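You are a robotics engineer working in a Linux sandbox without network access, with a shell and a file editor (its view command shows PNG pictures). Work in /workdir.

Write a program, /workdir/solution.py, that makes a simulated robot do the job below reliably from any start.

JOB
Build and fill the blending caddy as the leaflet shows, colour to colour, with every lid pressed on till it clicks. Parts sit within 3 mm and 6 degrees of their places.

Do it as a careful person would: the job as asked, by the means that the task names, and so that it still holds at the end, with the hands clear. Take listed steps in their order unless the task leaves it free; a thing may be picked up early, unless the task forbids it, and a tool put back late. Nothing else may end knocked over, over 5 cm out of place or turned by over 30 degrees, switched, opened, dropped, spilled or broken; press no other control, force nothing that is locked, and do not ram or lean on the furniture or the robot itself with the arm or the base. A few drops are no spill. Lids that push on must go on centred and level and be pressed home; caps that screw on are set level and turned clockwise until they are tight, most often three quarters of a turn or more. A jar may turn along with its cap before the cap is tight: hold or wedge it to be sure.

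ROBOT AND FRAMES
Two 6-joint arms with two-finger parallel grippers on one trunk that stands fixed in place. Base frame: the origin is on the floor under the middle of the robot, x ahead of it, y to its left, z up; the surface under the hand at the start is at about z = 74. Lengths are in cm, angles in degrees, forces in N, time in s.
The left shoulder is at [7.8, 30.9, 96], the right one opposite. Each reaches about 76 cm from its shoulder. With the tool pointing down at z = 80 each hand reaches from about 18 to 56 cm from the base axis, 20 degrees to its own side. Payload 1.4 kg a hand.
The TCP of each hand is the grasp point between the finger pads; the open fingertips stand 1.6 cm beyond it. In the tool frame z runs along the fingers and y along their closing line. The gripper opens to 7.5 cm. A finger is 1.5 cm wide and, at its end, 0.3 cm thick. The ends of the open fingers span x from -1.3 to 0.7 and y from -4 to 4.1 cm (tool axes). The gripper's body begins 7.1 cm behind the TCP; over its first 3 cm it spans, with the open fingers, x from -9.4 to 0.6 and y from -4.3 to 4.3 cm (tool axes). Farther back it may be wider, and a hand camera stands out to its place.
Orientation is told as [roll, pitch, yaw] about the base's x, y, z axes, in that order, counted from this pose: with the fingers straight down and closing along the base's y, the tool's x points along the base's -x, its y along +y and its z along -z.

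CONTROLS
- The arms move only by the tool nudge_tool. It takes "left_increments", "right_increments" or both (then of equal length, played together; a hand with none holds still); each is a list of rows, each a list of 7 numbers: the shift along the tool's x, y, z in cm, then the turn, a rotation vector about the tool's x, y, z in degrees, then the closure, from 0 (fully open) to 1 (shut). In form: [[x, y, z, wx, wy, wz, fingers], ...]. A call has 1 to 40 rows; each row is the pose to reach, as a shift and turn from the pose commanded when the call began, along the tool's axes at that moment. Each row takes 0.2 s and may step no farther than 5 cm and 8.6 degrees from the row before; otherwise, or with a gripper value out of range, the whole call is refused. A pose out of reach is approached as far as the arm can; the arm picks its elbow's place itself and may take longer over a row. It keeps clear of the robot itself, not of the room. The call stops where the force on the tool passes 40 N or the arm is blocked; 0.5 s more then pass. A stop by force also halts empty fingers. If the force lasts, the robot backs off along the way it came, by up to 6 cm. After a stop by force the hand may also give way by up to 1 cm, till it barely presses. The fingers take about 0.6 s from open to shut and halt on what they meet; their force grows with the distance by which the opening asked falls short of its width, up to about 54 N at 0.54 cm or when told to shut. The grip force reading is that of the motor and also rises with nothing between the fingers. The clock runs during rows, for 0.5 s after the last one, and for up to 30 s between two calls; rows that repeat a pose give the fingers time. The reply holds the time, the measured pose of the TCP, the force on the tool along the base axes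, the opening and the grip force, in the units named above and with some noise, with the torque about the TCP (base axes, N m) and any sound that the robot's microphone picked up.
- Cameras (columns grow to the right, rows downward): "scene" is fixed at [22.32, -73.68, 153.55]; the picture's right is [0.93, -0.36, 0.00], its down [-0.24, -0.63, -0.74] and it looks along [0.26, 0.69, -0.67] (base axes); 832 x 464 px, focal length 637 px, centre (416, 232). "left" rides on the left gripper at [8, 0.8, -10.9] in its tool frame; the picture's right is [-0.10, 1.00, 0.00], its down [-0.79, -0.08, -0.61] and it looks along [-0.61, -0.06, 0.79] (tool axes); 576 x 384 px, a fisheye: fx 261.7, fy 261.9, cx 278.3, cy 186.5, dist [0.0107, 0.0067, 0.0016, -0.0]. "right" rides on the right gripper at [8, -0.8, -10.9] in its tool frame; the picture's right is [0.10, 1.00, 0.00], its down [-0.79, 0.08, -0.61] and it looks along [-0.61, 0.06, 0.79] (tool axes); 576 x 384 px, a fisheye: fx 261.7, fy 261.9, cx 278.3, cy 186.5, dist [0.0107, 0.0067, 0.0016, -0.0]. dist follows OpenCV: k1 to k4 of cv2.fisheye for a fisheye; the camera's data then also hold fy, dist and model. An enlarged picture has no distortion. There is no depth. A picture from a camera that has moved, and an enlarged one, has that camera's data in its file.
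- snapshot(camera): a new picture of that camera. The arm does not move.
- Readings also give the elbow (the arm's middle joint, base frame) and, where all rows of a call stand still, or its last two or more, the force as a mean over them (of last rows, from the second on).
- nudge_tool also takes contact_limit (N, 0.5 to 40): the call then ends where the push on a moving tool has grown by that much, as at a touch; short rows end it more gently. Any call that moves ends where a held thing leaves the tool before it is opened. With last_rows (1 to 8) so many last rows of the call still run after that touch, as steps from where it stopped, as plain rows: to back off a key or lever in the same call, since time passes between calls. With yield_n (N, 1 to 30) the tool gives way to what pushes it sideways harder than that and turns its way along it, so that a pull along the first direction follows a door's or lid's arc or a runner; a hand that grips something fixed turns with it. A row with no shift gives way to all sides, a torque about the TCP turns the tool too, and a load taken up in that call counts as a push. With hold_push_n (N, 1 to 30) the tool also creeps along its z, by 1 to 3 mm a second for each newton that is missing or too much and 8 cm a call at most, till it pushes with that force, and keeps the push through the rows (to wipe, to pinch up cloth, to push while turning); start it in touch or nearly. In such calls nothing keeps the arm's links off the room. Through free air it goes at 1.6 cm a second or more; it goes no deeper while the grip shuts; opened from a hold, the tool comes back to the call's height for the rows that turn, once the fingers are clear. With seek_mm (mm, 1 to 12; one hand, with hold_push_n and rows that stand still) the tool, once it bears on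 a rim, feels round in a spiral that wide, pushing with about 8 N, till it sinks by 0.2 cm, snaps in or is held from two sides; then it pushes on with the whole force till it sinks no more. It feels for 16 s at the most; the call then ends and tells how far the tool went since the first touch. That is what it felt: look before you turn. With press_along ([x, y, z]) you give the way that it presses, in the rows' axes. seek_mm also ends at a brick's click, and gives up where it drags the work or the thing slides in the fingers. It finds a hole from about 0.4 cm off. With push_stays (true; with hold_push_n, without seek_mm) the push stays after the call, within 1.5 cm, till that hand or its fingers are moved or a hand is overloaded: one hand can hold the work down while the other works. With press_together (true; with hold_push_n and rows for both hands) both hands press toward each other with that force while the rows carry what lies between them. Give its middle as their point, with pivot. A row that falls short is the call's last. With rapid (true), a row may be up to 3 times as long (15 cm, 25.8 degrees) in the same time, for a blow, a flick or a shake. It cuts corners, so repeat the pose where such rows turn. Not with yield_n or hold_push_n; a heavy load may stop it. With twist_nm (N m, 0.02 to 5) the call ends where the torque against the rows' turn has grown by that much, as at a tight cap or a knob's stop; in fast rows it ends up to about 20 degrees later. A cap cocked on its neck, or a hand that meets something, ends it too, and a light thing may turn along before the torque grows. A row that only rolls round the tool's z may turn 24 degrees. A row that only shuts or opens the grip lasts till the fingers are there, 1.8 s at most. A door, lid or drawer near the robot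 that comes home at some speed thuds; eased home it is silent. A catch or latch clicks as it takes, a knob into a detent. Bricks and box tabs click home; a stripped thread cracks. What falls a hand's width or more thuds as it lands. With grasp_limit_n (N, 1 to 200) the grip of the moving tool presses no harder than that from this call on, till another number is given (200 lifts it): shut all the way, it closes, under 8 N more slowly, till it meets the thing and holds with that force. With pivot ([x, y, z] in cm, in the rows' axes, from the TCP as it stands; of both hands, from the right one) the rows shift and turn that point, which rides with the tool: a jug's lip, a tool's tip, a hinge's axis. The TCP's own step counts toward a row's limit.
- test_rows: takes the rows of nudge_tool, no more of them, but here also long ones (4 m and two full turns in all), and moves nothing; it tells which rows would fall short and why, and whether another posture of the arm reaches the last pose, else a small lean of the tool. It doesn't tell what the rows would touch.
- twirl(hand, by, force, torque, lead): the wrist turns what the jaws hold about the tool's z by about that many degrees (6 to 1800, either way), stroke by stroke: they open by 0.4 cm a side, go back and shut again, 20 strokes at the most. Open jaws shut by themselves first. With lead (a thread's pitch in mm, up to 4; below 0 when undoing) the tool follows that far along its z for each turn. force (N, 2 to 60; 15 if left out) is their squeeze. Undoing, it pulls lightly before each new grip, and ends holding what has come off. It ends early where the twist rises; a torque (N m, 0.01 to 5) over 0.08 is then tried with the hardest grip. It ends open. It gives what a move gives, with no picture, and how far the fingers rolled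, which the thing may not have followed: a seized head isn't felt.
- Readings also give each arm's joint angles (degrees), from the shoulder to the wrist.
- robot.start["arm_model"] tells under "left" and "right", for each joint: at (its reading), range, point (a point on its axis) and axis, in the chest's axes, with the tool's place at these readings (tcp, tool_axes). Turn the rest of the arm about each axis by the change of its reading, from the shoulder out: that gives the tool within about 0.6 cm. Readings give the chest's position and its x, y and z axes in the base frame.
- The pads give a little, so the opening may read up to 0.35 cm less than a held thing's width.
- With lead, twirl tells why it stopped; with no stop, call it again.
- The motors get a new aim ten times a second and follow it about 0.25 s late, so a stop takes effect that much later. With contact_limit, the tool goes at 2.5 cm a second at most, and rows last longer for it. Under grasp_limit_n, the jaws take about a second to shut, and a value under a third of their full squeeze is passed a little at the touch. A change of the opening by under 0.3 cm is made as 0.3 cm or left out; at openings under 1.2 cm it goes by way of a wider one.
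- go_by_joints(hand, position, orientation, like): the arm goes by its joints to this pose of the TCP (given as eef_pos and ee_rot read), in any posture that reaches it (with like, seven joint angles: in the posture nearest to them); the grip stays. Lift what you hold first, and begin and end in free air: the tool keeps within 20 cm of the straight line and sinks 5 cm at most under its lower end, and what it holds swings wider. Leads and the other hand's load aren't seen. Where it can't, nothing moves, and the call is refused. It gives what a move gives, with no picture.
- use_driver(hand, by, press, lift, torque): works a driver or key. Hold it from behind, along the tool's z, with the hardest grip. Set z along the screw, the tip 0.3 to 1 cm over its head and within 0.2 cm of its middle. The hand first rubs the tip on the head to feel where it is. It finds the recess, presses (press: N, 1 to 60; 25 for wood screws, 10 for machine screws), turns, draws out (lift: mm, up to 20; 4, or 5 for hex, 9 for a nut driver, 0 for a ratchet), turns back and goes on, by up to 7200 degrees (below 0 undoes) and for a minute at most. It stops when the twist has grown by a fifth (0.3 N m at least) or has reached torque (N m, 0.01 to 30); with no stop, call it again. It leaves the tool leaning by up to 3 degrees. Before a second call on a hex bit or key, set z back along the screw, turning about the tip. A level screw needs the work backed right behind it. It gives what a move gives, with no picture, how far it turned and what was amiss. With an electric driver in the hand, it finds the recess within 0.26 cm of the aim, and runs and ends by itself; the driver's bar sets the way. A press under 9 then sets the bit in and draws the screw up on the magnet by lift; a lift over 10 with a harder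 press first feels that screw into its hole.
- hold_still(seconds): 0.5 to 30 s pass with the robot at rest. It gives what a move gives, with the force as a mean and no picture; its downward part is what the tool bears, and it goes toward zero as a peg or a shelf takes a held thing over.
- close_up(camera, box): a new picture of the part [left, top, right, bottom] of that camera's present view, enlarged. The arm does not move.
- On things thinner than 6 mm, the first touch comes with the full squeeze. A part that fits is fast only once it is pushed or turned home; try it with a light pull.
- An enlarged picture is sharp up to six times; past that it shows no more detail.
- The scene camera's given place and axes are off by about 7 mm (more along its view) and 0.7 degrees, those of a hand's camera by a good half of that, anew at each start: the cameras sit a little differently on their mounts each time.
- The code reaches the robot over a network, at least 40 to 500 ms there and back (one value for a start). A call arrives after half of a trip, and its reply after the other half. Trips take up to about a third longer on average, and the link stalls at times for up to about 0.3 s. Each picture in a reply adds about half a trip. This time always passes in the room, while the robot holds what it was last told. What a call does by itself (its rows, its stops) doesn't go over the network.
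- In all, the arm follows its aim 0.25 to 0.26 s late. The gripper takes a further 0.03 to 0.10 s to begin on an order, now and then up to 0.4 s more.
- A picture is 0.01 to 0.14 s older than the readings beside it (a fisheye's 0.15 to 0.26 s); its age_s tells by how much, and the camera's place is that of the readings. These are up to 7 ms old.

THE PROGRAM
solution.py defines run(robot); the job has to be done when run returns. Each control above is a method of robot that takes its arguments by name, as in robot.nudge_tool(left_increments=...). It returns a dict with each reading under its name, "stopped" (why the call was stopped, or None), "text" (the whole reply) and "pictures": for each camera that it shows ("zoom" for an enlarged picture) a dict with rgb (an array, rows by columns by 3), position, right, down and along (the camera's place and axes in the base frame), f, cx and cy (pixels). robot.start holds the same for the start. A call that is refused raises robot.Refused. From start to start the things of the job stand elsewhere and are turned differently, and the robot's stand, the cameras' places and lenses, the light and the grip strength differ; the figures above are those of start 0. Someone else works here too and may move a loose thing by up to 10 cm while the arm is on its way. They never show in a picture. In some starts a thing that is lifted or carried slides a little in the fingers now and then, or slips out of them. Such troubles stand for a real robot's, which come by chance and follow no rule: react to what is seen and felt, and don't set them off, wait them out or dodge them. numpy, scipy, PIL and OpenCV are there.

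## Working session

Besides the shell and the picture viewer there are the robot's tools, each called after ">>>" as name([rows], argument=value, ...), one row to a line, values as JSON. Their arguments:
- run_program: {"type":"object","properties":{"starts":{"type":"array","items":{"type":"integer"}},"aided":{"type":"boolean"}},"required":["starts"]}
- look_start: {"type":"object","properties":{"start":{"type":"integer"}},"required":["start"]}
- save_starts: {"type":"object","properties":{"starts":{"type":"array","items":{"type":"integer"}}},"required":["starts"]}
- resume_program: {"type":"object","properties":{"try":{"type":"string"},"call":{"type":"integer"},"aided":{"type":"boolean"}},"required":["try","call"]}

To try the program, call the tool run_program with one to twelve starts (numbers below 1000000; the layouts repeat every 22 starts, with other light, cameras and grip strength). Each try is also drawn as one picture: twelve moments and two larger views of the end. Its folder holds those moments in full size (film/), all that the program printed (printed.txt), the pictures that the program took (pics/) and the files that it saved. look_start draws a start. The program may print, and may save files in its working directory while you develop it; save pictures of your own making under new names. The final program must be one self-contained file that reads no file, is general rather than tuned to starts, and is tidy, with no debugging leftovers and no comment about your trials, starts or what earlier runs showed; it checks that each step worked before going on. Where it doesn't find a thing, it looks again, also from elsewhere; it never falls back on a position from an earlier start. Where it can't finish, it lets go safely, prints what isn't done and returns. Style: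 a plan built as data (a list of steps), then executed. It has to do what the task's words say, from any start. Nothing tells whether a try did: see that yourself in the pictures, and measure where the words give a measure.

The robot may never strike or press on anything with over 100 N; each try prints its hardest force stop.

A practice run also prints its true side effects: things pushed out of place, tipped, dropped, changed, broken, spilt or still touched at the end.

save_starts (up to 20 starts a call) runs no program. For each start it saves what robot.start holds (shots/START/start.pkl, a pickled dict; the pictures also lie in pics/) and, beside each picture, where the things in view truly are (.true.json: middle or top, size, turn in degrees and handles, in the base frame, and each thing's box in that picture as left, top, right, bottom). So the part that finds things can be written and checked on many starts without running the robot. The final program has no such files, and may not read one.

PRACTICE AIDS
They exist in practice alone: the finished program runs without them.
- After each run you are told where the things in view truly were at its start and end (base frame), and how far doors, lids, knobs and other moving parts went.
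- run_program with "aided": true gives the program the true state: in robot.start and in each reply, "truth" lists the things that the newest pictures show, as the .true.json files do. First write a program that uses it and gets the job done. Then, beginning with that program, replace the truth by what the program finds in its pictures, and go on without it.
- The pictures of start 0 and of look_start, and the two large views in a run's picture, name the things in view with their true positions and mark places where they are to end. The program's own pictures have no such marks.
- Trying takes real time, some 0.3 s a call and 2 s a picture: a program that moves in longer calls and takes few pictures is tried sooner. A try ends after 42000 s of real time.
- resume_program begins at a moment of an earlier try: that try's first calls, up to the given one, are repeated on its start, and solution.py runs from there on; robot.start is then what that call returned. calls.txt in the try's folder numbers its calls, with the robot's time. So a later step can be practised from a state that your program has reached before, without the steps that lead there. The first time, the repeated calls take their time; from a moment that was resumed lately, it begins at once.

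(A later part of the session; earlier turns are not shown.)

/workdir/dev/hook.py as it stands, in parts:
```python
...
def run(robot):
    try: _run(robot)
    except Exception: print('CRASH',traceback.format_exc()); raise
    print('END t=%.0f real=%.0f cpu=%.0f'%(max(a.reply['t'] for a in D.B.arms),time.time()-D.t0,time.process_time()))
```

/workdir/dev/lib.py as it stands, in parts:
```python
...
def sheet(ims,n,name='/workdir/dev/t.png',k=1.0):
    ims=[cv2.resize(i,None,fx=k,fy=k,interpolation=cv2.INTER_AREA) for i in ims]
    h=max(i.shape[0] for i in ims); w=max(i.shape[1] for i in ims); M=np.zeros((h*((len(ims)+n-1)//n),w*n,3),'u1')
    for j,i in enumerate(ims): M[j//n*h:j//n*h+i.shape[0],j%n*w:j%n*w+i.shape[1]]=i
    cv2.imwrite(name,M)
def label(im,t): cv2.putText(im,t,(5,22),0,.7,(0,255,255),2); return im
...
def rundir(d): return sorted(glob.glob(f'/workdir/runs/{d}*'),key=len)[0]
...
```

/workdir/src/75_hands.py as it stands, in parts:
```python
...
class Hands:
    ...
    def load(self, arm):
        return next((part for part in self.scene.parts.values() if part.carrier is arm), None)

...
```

```bash
cd /workdir; p(){ sed -n "$2p" runs/023_start$1/log.txt | cut -c1-170 | sed 's/Trying to [a-z ]*:/!/; s/ real=.*//'; echo; }; p 1 24,52; p 3 28,75; p 4 48,66
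```

```text
DROP orange cube from [41.57 11.86 79.89] at 20 of 24
! TEST DROP.
search orange cube t=186
    v23 recognise orange cube 0.79/85 at [41.96 12.35 76.98] tilt 177 cpu 1.1 TRUE [43.1, 12.9, 77.0] tilt 0
    v24 recognise orange cube 0.86/91 at [42.1  12.24 76.99] tilt 171 cpu 1.1 TRUE [43.1, 12.9, 77.0] tilt 0
pick orange cube t=195
   grip REGRIP set inf cpu 9.3 left pitch -130 width 3.3 open 3.9 cost 7.8 at [42.11 12.14 77.68] tilt 171
    v25 recognise orange cube 0.44/61 at [41.33 12.1  76.32] tilt 89 cpu 1.1 TRUE [43.1, 12.9, 77.0] tilt 0
    v25 loose 0.34/45 [0.0 0.0 0.0|0.0 0.0 0.0]
! the orange cube is not where it was.
search orange cube t=217
    v26 recognise orange cube 0.84/78 at [42.06 12.56 76.79] tilt 173 cpu 1.1 TRUE [43.1, 12.9, 77.0] tilt 0
pick orange cube t=222
   grip REGRIP set inf cpu 8.5 left pitch -133 width 3.3 open 3.9 cost 10.2 at [42.01 12.63 77.48] tilt 173
    v27 recognise orange cube 0.58/59 at [39.45 11.9  77.16] tilt 97 cpu 1.0 TRUE [43.1, 12.9, 77.0] tilt 0
    v27 loose 0.68/50 [2.6 -4.3 -2.9|1.0 -0.6 -1.7]
    v28 held 0.54/66 [0.0 0.0 0.0|0.0 0.0 0.0]
! the orange cube is not seen in the hand.
lay_down orange cube t=257
! there is no clear way for the arm.
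lay_down orange cube t=264
    v30 held 0.38/61 [0.0 0.0 0.0|0.0 0.0 0.0]
   lower 0.21 of 0.00 [-0.2 0.3 2.1|-0.1 0.1 0.0] F [-0.2  0.   4.1]
pick orange cube t=289
   grip REGRIP set inf cpu 1.6 left pitch -115 width 3.3 open 4.7 cost 1.7 at [30.7  22.   75.57] tilt 90
    v32 recognise orange cube 0.88/171 at [30.14 21.93 75.89] tilt 84 cpu 0.9 TRUE [31.4, 22.5, 75.6] tilt 90
    v32 loose 0.94/170 [-12.6 -0.2 2.6|-1.7 122.9 122.0]
   grip set 11.6 cpu 0.3 left pitch 44 width 3.3 open 4.7 cost 5.9 at [29.44 21.98 75.83] tilt 84
    v33 recognise orange cube 0.89/198 at [29.77 22.02 76.27] tilt 102 cpu 0.9 TRUE [31.4, 22.5, 75.6] tilt 90

DROP orange cube from [45.94  2.88 80.08] at 20 of 24
! TEST DROP.
search orange cube t=211
    v25 recognise orange cube 0.74/106 at [45.45  3.61 77.99] tilt 159 cpu 1.1 TRUE [45.1, 5.7, 76.8] tilt 12
    v26 recognise orange cube 0.91/43 at [46.59  4.38 75.84] tilt 176 cpu 0.7 TRUE [45.1, 5.7, 76.8] tilt 12
    v27 recognise orange cube 0.54/78 at [47.73  4.05 75.47] tilt 87 cpu 1.1 TRUE [45.1, 5.7, 76.8] tilt 12
pick orange cube t=237
   grip REGRIP set inf cpu 17.7 left pitch 132 width 3.3 open 4.7 cost 3.7 at [45.43  3.87 78.64] tilt 159
    v28 recognise orange cube 0.55/98 at [47.44  4.49 75.96] tilt 96 cpu 1.1 TRUE [45.1, 5.7, 76.8] tilt 12
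    v28 loose 0.00/0 [0.0 0.0 0.0|0.0 0.0 0.0]
! the orange cube is not where it was.
search orange cube t=268
    v29 recognise orange cube 0.76/110 at [46.43  3.94 77.81] tilt 154 cpu 1.1 TRUE [45.1, 5.7, 76.8] tilt 12
    v30 recognise orange cube 0.73/105 at [45.46  3.29 77.6 ] tilt 171 cpu 1.1 TRUE [45.1, 5.7, 76.8] tilt 12
    v31 recognise orange cube 0.80/86 at [46.06  3.13 77.6 ] tilt 161 cpu 1.0 TRUE [45.1, 5.7, 76.8] tilt 12
pick orange cube t=283
   grip REGRIP set inf cpu 9.6 left pitch 122 width 3.3 open 4.7 cost 4.0 at [46.73  3.99 78.44] tilt 154
    v32 recognise orange cube 0.75/68 at [45.68  2.79 76.12] tilt 113 cpu 1.0 TRUE [45.1, 5.7, 76.8] tilt 12
    v32 loose 0.82/70 [-14.3 -17.2 -20.3|58.7 -62.5 -10.9]
   grip REGRIP set inf cpu 2.9 right pitch 129 width 3.3 open 3.9 cost 7.5 at [45.3   2.27 76.41] tilt 114
    v33 recognise orange cube 0.89/50 at [46.12  3.59 76.42] tilt 169 cpu 1.0 TRUE [45.1, 5.7, 76.8] tilt 12
    v33 loose 0.94/50 [7.6 12.0 7.0|-48.1 28.7 7.7]
   grip REGRIP set inf cpu 15.9 right pitch -130 width 3.3 open 4.2 cost 8.6 at [46.06  3.47 77.11] tilt 170
    v34 recognise orange cube 0.69/50 at [46.26  4.11 76.3 ] tilt 91 cpu 1.0 TRUE [45.1, 5.7, 76.8] tilt 12
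    v34 loose 0.75/50 [-4.7 4.3 -8.0|42.5 -67.9 -28.0]
   grip REGRIP set inf cpu 5.0 left pitch 106 width 3.3 open 4.2 cost 3.1 at [45.59  3.9  76.31] tilt 91
    v35 recognise orange cube 0.77/52 at [46.06  3.05 76.63] tilt 162 cpu 1.0 TRUE [45.1, 5.7, 76.8] tilt 12
    v35 loose 0.83/52 [4.1 -10.6 9.8|-38.2 63.1 34.7]
   !play a pose is out of reach
! a pose is out of reach.
   !play a pose is out of reach
pick orange cube t=371
   grip REGRIP set inf cpu 10.3 right pitch -177 width 3.3 open 4.7 cost 4.4 at [46.    2.84 77.29] tilt 162
    v36 recognise orange cube 0.90/80 at [46.54  4.28 75.61] tilt 95 cpu 1.0 TRUE [45.1, 5.7, 76.8] tilt 12
    v36 loose 0.92/77 [1.6 8.6 -15.9|53.0 -38.7 -6.5]
   no grip [46.15  3.7  75.7 ] tilt 97 cpu 2.5
! there is no way to take the orange cube to its place.
search orange cube t=402
    v37 recognise orange cube 0.57/40 at [46.16  4.65 76.23] tilt 158 cpu 1.0 TRUE [45.1, 5.7, 76.8] tilt 12
    v38 recognise orange cube 0.82/138 at [45.72  2.88 77.1 ] tilt 110 cpu 1.2 TRUE [45.1, 5.7, 76.8] tilt 12
pick orange cube t=420
   grip REGRIP set inf cpu 13.7 left pitch -105 width 3.3 open 4.2 cost 1.9 at [45.3   2.38 77.34] tilt 110
    v39 recognise orange cube 0.84/71 at [46.23  2.81 76.61] tilt 175 cpu 1.0 TRUE [45.1, 5.7, 76.8] tilt 12
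    v39 loose 0.90/71 [8.8 4.0 -0.3|-51.1 40.5 -0.2]
   grip REGRIP set inf cpu 28.0 right pitch -130 width 3.3 open 3.9 cost 7.4 at [46.18  2.78 77.31] tilt 175
    v40 recognise orange cube 0.59/64 at [44.79  1.63 76.66] tilt 92 cpu 1.1 TRUE [45.1, 5.7, 76.8] tilt 12
    v40 loose 0.22/35 [0.0 0.0 0.0|0.0 0.0 0.0]
! the orange cube is not where it was.

DROP yellow cube from [32.28 -2.72 80.06] at 16 of 23
! TEST DROP.
search yellow cube t=325
    v32 recognise yellow cube 0.50/48 at [36.67 -0.11 75.41] tilt 88 cpu 1.0 TRUE [35.1, -0.7, 77.0] tilt 0
    v33 recognise yellow cube 0.91/90 at [35.45 -0.56 76.84] tilt 133 cpu 1.1 TRUE [35.1, -0.7, 77.0] tilt 0
pick yellow cube t=349
   grip REGRIP set inf cpu 8.9 right pitch -104 width 3.3 open 3.9 cost 5.2 at [35.44 -0.05 77.32] tilt 133
    v34 recognise yellow cube 0.68/56 at [35.84 -0.76 75.94] tilt 92 cpu 1.1 TRUE [35.1, -0.7, 77.0] tilt 0
    v34 loose 0.75/57 [5.2 -14.0 -13.6|132.4 20.2 -12.7]
   grip REGRIP set inf cpu 10.9 left pitch -32 width 3.3 open 4.7 cost 9.0 at [35.96 -1.44 75.96] tilt 92
    v35 recognise yellow cube 0.57/67 at [35.46  0.45 76.61] tilt 68 cpu 1.0 TRUE [35.1, -0.7, 77.0] tilt 0
    v35 loose 0.53/39 [0.0 0.0 0.0|0.0 0.0 0.0]
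! the yellow cube is not where it was.
search yellow cube t=409
    v36 recognise yellow cube 0.77/120 at [35.44  0.12 76.7 ] tilt 115 cpu 1.1 TRUE [35.1, -0.7, 77.0] tilt 0
    v37 recognise yellow cube 0.79/134 at [35.65 -0.24 76.9 ] tilt 110 cpu 1.0 TRUE [35.1, -0.7, 77.0] tilt 0
    v38 recognise yellow cube 0.85/80 at [36.23  0.01 76.01] tilt 111 cpu 1.0 TRUE [35.1, -0.7, 77.0] tilt 0
pick yellow cube t=435
   grip REGRIP set inf cpu 14.4 right pitch 100 width 3.3 open 4.7 cost 3.1 at [35.81 -0.88 77.14] tilt 110
```

```bash
cd /workdir; cat dev/vs.py; cat dev/p1.py
```

```text
import sys,glob,cv2,numpy as np
from lib import sheet,label
d=sorted(glob.glob(f'/workdir/runs/{sys.argv[1]}*'))[-1]; ns=[int(x) for x in sys.argv[2:]]
ims=[]
for n in ns:
    im=cv2.imread(f'{d}/v{n:03d}.jpg')
    if im is None:
        import pickle; im=cv2.imdecode(pickle.load(open(f'{d}/v{n:03d}.pkl','rb'))['pic']['rgb'],1)[:,:,::-1].copy()
    ims.append(label(im,str(n)))
k=min(len(ims),4 if len(ims)>6 or len(ims)==4 else 3); sheet(ims,k,k=min(1,1500/576/k))
from lib import *
rng=np.random.default_rng(1)
def trial(B,p,rest,xy,yaw):
    S=B.scene; c=tuple(cell_of(np.r_[xy,0])); h=MAT if any(footprint(apply(T,s.points))[c] for s,T in S.trays) else TABLE
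    T=flat(*xy,h,yaw)@rest
    if room(joined([(S.ground(),np.eye(4)),(S.things([p]),np.eye(4))]),p.shape,raised(T,.1))<0: return None
    p.put(T); out=[]
    for k in range(4):
        try: g=Planner(S,[p]).best_grip(B.arms,p)
        except Trouble: return out+['NOGRIP']
        p.local,p.carrier=inv(g.G),g.arm; s=Planner(S,care=.4).setting(g.arm,p,g.G,g.width)
        out.append(f'{g.arm.side[0]}{g.cost:.0f}')
        if s.cost<math.inf: return out+[f'set{s.cost:.0f}']
        s=Planner(S,care=.4).staging(g.arm,p,g.G,g.width); out.append(f'lay{deg(tilt_of(s.T)):.0f}'); p.put(s.T)
    return out+['LOOP']
d=sys.argv[1]
for name,n in eval(sys.argv[2]):
    B,v=restore(d,n); p=B.scene.parts[name]; a=p.T[:2,3].copy(); b=(B.base.T@p.seat)[:2,3]
    for rest in p.rests():
        res=[]; t0=time.time()
        for _ in range(60):
            xy=a+(b-a)*rng.random()+rng.normal(size=2)*3; r=trial(B,p,rest,xy,rng.random()*6.28)
            if r: res.append(f'({xy[0]:.0f},{xy[1]:.0f})'+' '.join(r))
            if len(res)>=6: break
        print(name,round(deg(tilt_of(rest))),'%.0fs'%(time.time()-t0),res,flush=True)
```

```bash
cd /workdir/dev; cat > vm.py <<'E'
import sys,glob,cv2,pickle,numpy as np
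from lib import sheet,label,rundir
ims=[]; raw='-r' in sys.argv; run=None
for a in sys.argv[1:]:
    if a=='-r': continue
    if '_' in a: run=a; continue
    n=int(a); d=rundir(run); im=None if raw else cv2.imread(f'{d}/v{n:03d}.jpg')
    if im is None: im=cv2.imdecode(pickle.load(open(f'{d}/v{n:03d}.pkl','rb'))['pic']['rgb'],1)[:,:,::-1].copy()
    ims.append(label(im,f'{run.split("start")[1]}:{n}'))
k=min(len(ims),4 if len(ims)>6 or len(ims)==4 else 3); sheet(ims,k,k=min(1,1500/576/k))
E
python vm.py 023_start1 23 25 023_start3 25 26 28 023_start4 32 33 34
```

```text
(no output)
```

View /workdir/dev/t.png

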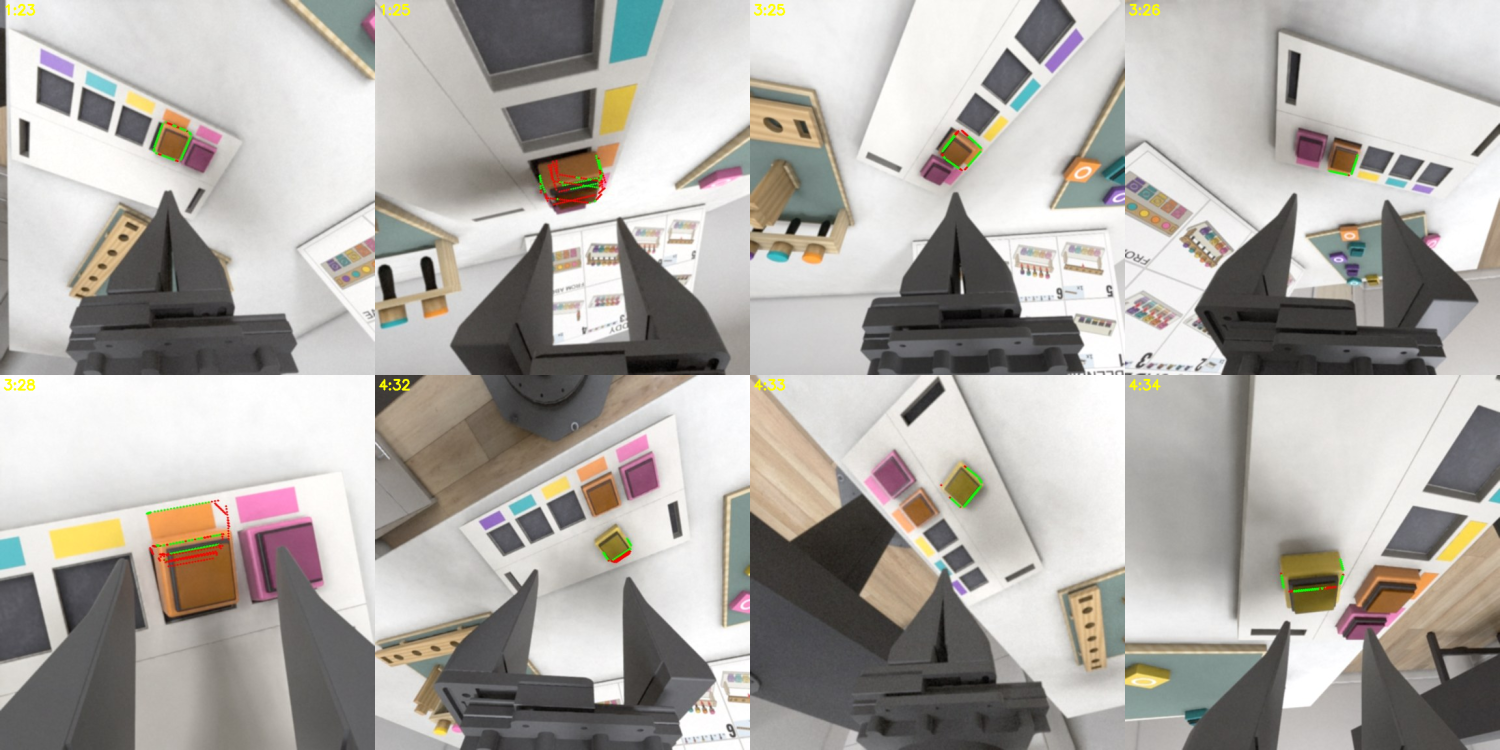

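```bash
cd /workdir; p(){ sed -n "$2p" runs/023_start$1/log.txt | cut -c1-150 | sed 's/Trying to [a-z ]*:/!/; s/ real=.*//; s/ cpu [0-9.]*//' | grep -v "^search\|^pick\|TEST DROP"; echo; }; p 5 211,228; p 11 145,160; p 2 365,380; p 11 316,332; p 7 226,240; p 0 320,334;  p 1 435,450
```

```text
DROP purple lid from [26.25  0.02 79.97] at 30 of 33
    v96 recognise purple lid 0.52/36 at [24.42 -1.35 77.06] tilt 92 
    v97 recognise purple lid 0.58/33 at [24.42  0.91 76.28] tilt 70 
    v98 recognise purple lid 0.82/37 at [24.47 -0.97 75.79] tilt 99 
   grip REGRIP set inf right pitch -94 width 3.3 open 4.2 cost 3.1 at [24.94 -0.69 75.88] tilt 99
    v99 recognise purple lid 0.44/25 at [24.35  0.15 76.65] tilt 109 
    v99 loose 0.29/16 [0.0 0.0 0.0|0.0 0.0 0.0]
! the purple lid is not where it was.
    v100 recognise purple lid 0.45/69 at [24.47 -0.89 77.04] tilt 47 
    v101 recognise purple lid 0.63/69 at [24.48 -0.22 78.17] tilt 77 
    v102 recognise purple lid 0.57/36 at [24.46 -0.34 76.  ] tilt 79 
look_all_over  t=1050
    v116 recognise purple lid 0.00/0 at [0.   0.   0.55] tilt 0 
    v117 recognise purple lid 0.00/0 at [0.   0.   0.55] tilt 0 

DROP yellow lid from [29.89  7.74 80.22] at 29 of 33
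    v70 recognise yellow lid 0.71/38 at [25.35  6.03 76.27] tilt 93 
    v71 recognise yellow lid 0.74/38 at [24.94  6.8  76.09] tilt 105 
    v72 recognise yellow lid 0.88/55 at [33.39  9.51 76.71] tilt 105 
   grip REGRIP set inf left pitch 112 width 3.3 open 3.9 cost 4.6 at [32.96  9.83 76.85] tilt 105
    v73 recognise yellow lid 0.77/34 at [34.2   9.58 75.5 ] tilt 97 
    v73 loose 0.57/31 [0.0 0.0 0.0|0.0 0.0 0.0]
! the yellow lid is not where it was.
    v74 recognise yellow lid 0.63/63 at [25.16  6.69 76.87] tilt 92 
    v75 recognise yellow lid 0.42/31 at [34.33  9.36 77.37] tilt 95 
    v76 recognise yellow lid 0.57/45 at [34.22  7.9  77.77] tilt 89 
look_all_over  t=729

DROP rail from [39.08 -1.17 86.38] at 18 of 19
    v212 recognise rail 0.49/144 at [48.61 -5.23 75.6 ] tilt 2 TRUE [39.6, -2.3, 84.0] tilt 0
    v213 recognise rail 0.61/119 at [39.54  8.61 75.94] tilt 3 TRUE [39.6, -2.3, 84.0] tilt 0
    v214 recognise rail 0.60/125 at [40.41 -3.73 75.88] tilt 7 TRUE [39.6, -2.3, 84.0] tilt 0
look_all_over  t=1876
    v225 recognise rail 0.02/22 at [ 41.19 -12.73  75.68] tilt 1 TRUE [39.6, -2.3, 84.0] tilt 0
    v226 recognise rail 0.00/9 at [38.9  -9.56 75.99] tilt 1 TRUE [39.6, -2.3, 84.0] tilt 0
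    v227 recognise rail 0.00/9 at [40.83 -5.58 76.44] tilt 1 TRUE [39.6, -2.3, 84.0] tilt 0
    v228 recognise rail 0.00/0 at [-0.   0.   0.5] tilt 0 TRUE [39.6, -2.3, 84.0] tilt 0
    v229 recognise rail 0.00/0 at [-0.   0.   0.5] tilt 0 TRUE [39.6, -2.3, 84.0] tilt 0
    v230 recognise rail 0.26/63 at [45.68  1.37 75.79] tilt 4 TRUE [39.6, -2.3, 84.0] tilt 0
    v231 recognise rail 0.29/100 at [43.65 55.41 75.12] tilt 3 TRUE [39.6, -2.3, 84.0] tilt 0
    v232 recognise rail 0.02/84 at [46.17 54.55 76.28] tilt 1 TRUE [39.6, -2.3, 84.0] tilt 0
    v233 recognise rail 0.02/29 at [44.29 58.98 75.12] tilt 4 TRUE [39.6, -2.3, 84.0] tilt 0

DROP rail from [34.14  7.48 85.92] at 18 of 19
    v148 recognise rail 0.60/218 at [36.76 14.78 77.47] tilt 15 TRUE [34.9, 7.8, 83.5] tilt 20
    v149 recognise rail 0.60/209 at [40.9  13.51 75.33] tilt 11 TRUE [34.9, 7.8, 83.5] tilt 20
    v150 recognise rail 0.23/93 at [34.63 -0.69 77.04] tilt 3 TRUE [34.9, 7.8, 83.5] tilt 20
look_all_over  t=1460
    v161 recognise rail 0.27/91 at [33.92  4.28 76.01] tilt 1 TRUE [34.9, 7.8, 83.5] tilt 20
    v162 recognise rail 0.51/101 at [37.56  9.54 75.48] tilt 15 TRUE [34.9, 7.8, 83.5] tilt 20
    v163 recognise rail 0.19/72 at [35.11  8.82 76.49] tilt 1 TRUE [34.9, 7.8, 83.5] tilt 20
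    v164 recognise rail 0.23/73 at [36.08 16.98 75.4 ] tilt 3 TRUE [34.9, 7.8, 83.5] tilt 20
    v165 recognise rail 0.11/52 at [32.19 12.96 76.56] tilt 2 TRUE [34.9, 7.8, 83.5] tilt 20
    v166 recognise rail 0.02/24 at [32.76 19.45 76.17] tilt 5 TRUE [34.9, 7.8, 83.5] tilt 20
    v167 recognise rail 0.35/90 at [37.38  2.54 76.05] tilt 8 TRUE [34.9, 7.8, 83.5] tilt 20
    v168 recognise rail 0.02/21 at [34.29  1.65 76.  ] tilt 1 TRUE [34.9, 7.8, 83.5] tilt 20
    v169 recognise rail 0.23/69 at [36.82  8.63 76.28] tilt 8 TRUE [34.9, 7.8, 83.5] tilt 20
! the rail is not to be found.

DROP second upright from [ 40.66 -15.01  82.37] at 10 of 19
    v102 recognise second upright 0.86/111 at [ 49.24 -21.7   76.23] tilt 96 TRUE [32.8, 13.5, 79.1] tilt 0 TRUE [50.5, -21.5, 76.1] tilt 99
   no grip [ 45.66 -20.47  76.62] tilt 96
! there is no way to take the second upright to its place.
    v103 recognise second upright 0.84/117 at [ 49.27 -21.63  76.03] tilt 100 TRUE [32.8, 13.5, 79.1] tilt 0 TRUE [50.5, -21.5, 76.1] tilt 99
   no grip [ 45.72 -20.42  76.67] tilt 100
! there is no way to take the second upright to its place.
    v104 recognise second upright 0.82/130 at [ 48.01 -19.24  78.98] tilt 8 TRUE [32.8, 13.5, 79.1] tilt 0 TRUE [50.5, -21.5, 76.1] tilt 99

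DROP pink blender from [ 56.32 -23.69  92.89] at 6 of 28
    v137 recognise pink blender 0.00/0 at [-0.  -0.   7.2] tilt 0 TRUE [78.3, -21.8, 75.1] tilt 82
    v138 recognise pink blender 0.00/0 at [-0.  -0.   7.2] tilt 0 TRUE [78.3, -21.8, 75.1] tilt 82
    v139 recognise pink blender 0.00/0 at [-0.  -0.   7.2] tilt 0 TRUE [78.3, -21.8, 75.1] tilt 82
look_all_over  t=1712
    v150 recognise pink blender 0.22/19 at [28.05  9.26 83.8 ] tilt 2 TRUE [78.3, -21.8, 75.1] tilt 82
    v151 recognise pink blender 0.29/14 at [28.38  9.18 76.34] tilt 81 TRUE [78.3, -21.8, 75.1] tilt 82
    v152 recognise pink blender 0.23/40 at [26.89  5.61 83.73] tilt 2 TRUE [78.3, -21.8, 75.1] tilt 82
    v153 recognise pink blender 0.35/21 at [28.18  9.21 76.78] tilt 76 TRUE [78.3, -21.8, 75.1] tilt 82
    v154 recognise pink blender 0.31/15 at [32.98 10.05 76.45] tilt 74 TRUE [78.3, -21.8, 75.1] tilt 82
    v155 recognise pink blender 0.38/33 at [28.3   8.71 77.13] tilt 81 TRUE [78.3, -21.8, 75.1] tilt 82
    v156 recognise pink blender 0.57/37 at [28.39  8.71 77.1 ] tilt 75 TRUE [78.3, -21.8, 75.1] tilt 82
    v157 recognise pink blender 0.25/31 at [28.66  9.33 77.08] tilt 88 TRUE [78.3, -21.8, 75.1] tilt 82

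DROP yellow blender from [41.21  2.05 94.1 ] at 16 of 24
    v180 recognise yellow blender 0.63/35 at [37.33 14.2  76.76] tilt 80 TRUE [46.3, 2.7, 76.4] tilt 61
    v181 recognise yellow blender 0.83/101 at [47.75  5.1  77.2 ] tilt 63 TRUE [46.3, 2.7, 76.4] tilt 61
   no grip [43.61  0.2  73.94] tilt 63
! there is no way to take the yellow blender to its place.
    v182 recognise yellow blender 0.54/65 at [39.37 13.42 82.61] tilt 24 TRUE [46.3, 2.7, 76.4] tilt 61
    v183 recognise yellow blender 0.73/20 at [37.17 14.21 76.56] tilt 68 TRUE [46.3, 2.7, 76.4] tilt 61
    v184 recognise yellow blender 0.76/120 at [47.16  4.58 77.78] tilt 64 TRUE [46.3, 2.7, 76.4] tilt 61
   no grip [43.13 -0.49 74.66] tilt 64
! there is no way to take the yellow blender to its place.
```

```bash
cd /workdir/dev; python vm.py 023_start5 96 023_start11 70 148 023_start2 212 023_start7 102 023_start1 181 023_start4 34 023_start8 180 -r; sed -n 420,432p ../runs/023_start8/log.txt | cut -c1-150; grep -h "^DROP" ../runs/023_*/log.txt | awk '{print $(NF-4),$(NF-3),$(NF-2),$(NF),$3}' | tr '\n' ';'
```

```text
DROP purple blender from [ 29.15 -10.74  94.47] at 18 of 23
Trying to hang the purple blender in the rail: TEST DROP.
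   heard ['heard: thud'] F [0.2 0.2 0. ]
search purple blender t=1881 real=2284 cpu=210
    v178 recognise purple blender 0.46/24 at [26.81 -2.19 76.41] tilt 83 cpu 1.1 TRUE [31.3, -0.9, 1.1] tilt 82
    v179 recognise purple blender 0.00/0 at [-0.  -0.   7.2] tilt 0 cpu 0.0 TRUE [31.3, -0.9, 1.1] tilt 82
    v180 recognise purple blender 0.71/34 at [26.45 -2.21 76.49] tilt 70 cpu 1.0 TRUE [31.3, -0.9, 1.1] tilt 82
pick purple blender t=1908 real=2307 cpu=214
   grip set 2.8 cpu 7.2 left pitch -19 width 2.6 open 4.0 cost 10.7 at [27.8  -8.83 74.01] tilt 70
    v181 recognise purple blender 0.34/31 at [28.2  -2.97 76.23] tilt 90 cpu 1.0 TRUE [31.3, -0.9, 1.1] tilt 82
    v181 loose 0.18/19 [0.0 0.0 0.0|0.0 0.0 0.0]
Trying to hang the purple blender in the rail: the purple blender is not where it was.
search purple blender t=1934 real=2335 cpu=222
80.17] at 14 30 cube;82.27] at 5 15 upright;92.89] at 6 28 blender;92.49] at 13 17 blender;79.89] at 20 24 cube;78.93] at 18 19 cube;78.87] at 7 26 lid;81.99] at 9 28 lid;90.93] at 20 28 upright;93.97] at 14 18 blender;] at 16 24 blender;79.53] at 20 23 cube;82.16] at 17 18 upright;82.05] at 2 19 upright;78.89] at 12 18 cube;80.22] at 29 33 lid;85.92] at 18 19 from;93.15] at 9 29 blender;92.73] at 23 27 blender;91.52] at 7 17 blender;81.88] at 15 28 cube;80.28] at 22 30 cube;82.08] at 15 20 upright;86.38] at 18 19 from;93.06] at 18 21 blender;80.08] at 20 24 cube;79.58] at 15 19 cube;79.52] at 3 24 cube;90.38] at 6 26 upright;80.06] at 16 23 cube;81.09] at 2 27 cube;79.81] at 14 23 lid;81.67] at 16 28 lid;] at 3 28 lid;81.74] at 12 20 upright;81.81] at 8 19 upright;85.67] at 32 32 from;] at 28 30 cube;80.05] at 24 31 lid;79.97] at 30 33 lid;82.58] at 5 19 upright;92.55] at 14 21 blender;81.49] at 22 33 cube;82.37] at 10 19 upright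;84.14] at 5 19 from;92.95] at 4 6 blender;90.24] at 19 25 blender;79.12] at 19 20 cube;78.97] at 25 27 cube;79.79] at 8 14 lid;85.79] at 15 17 from;91.57] at 6 13 blender;94.47] at 18 23 blender;
```

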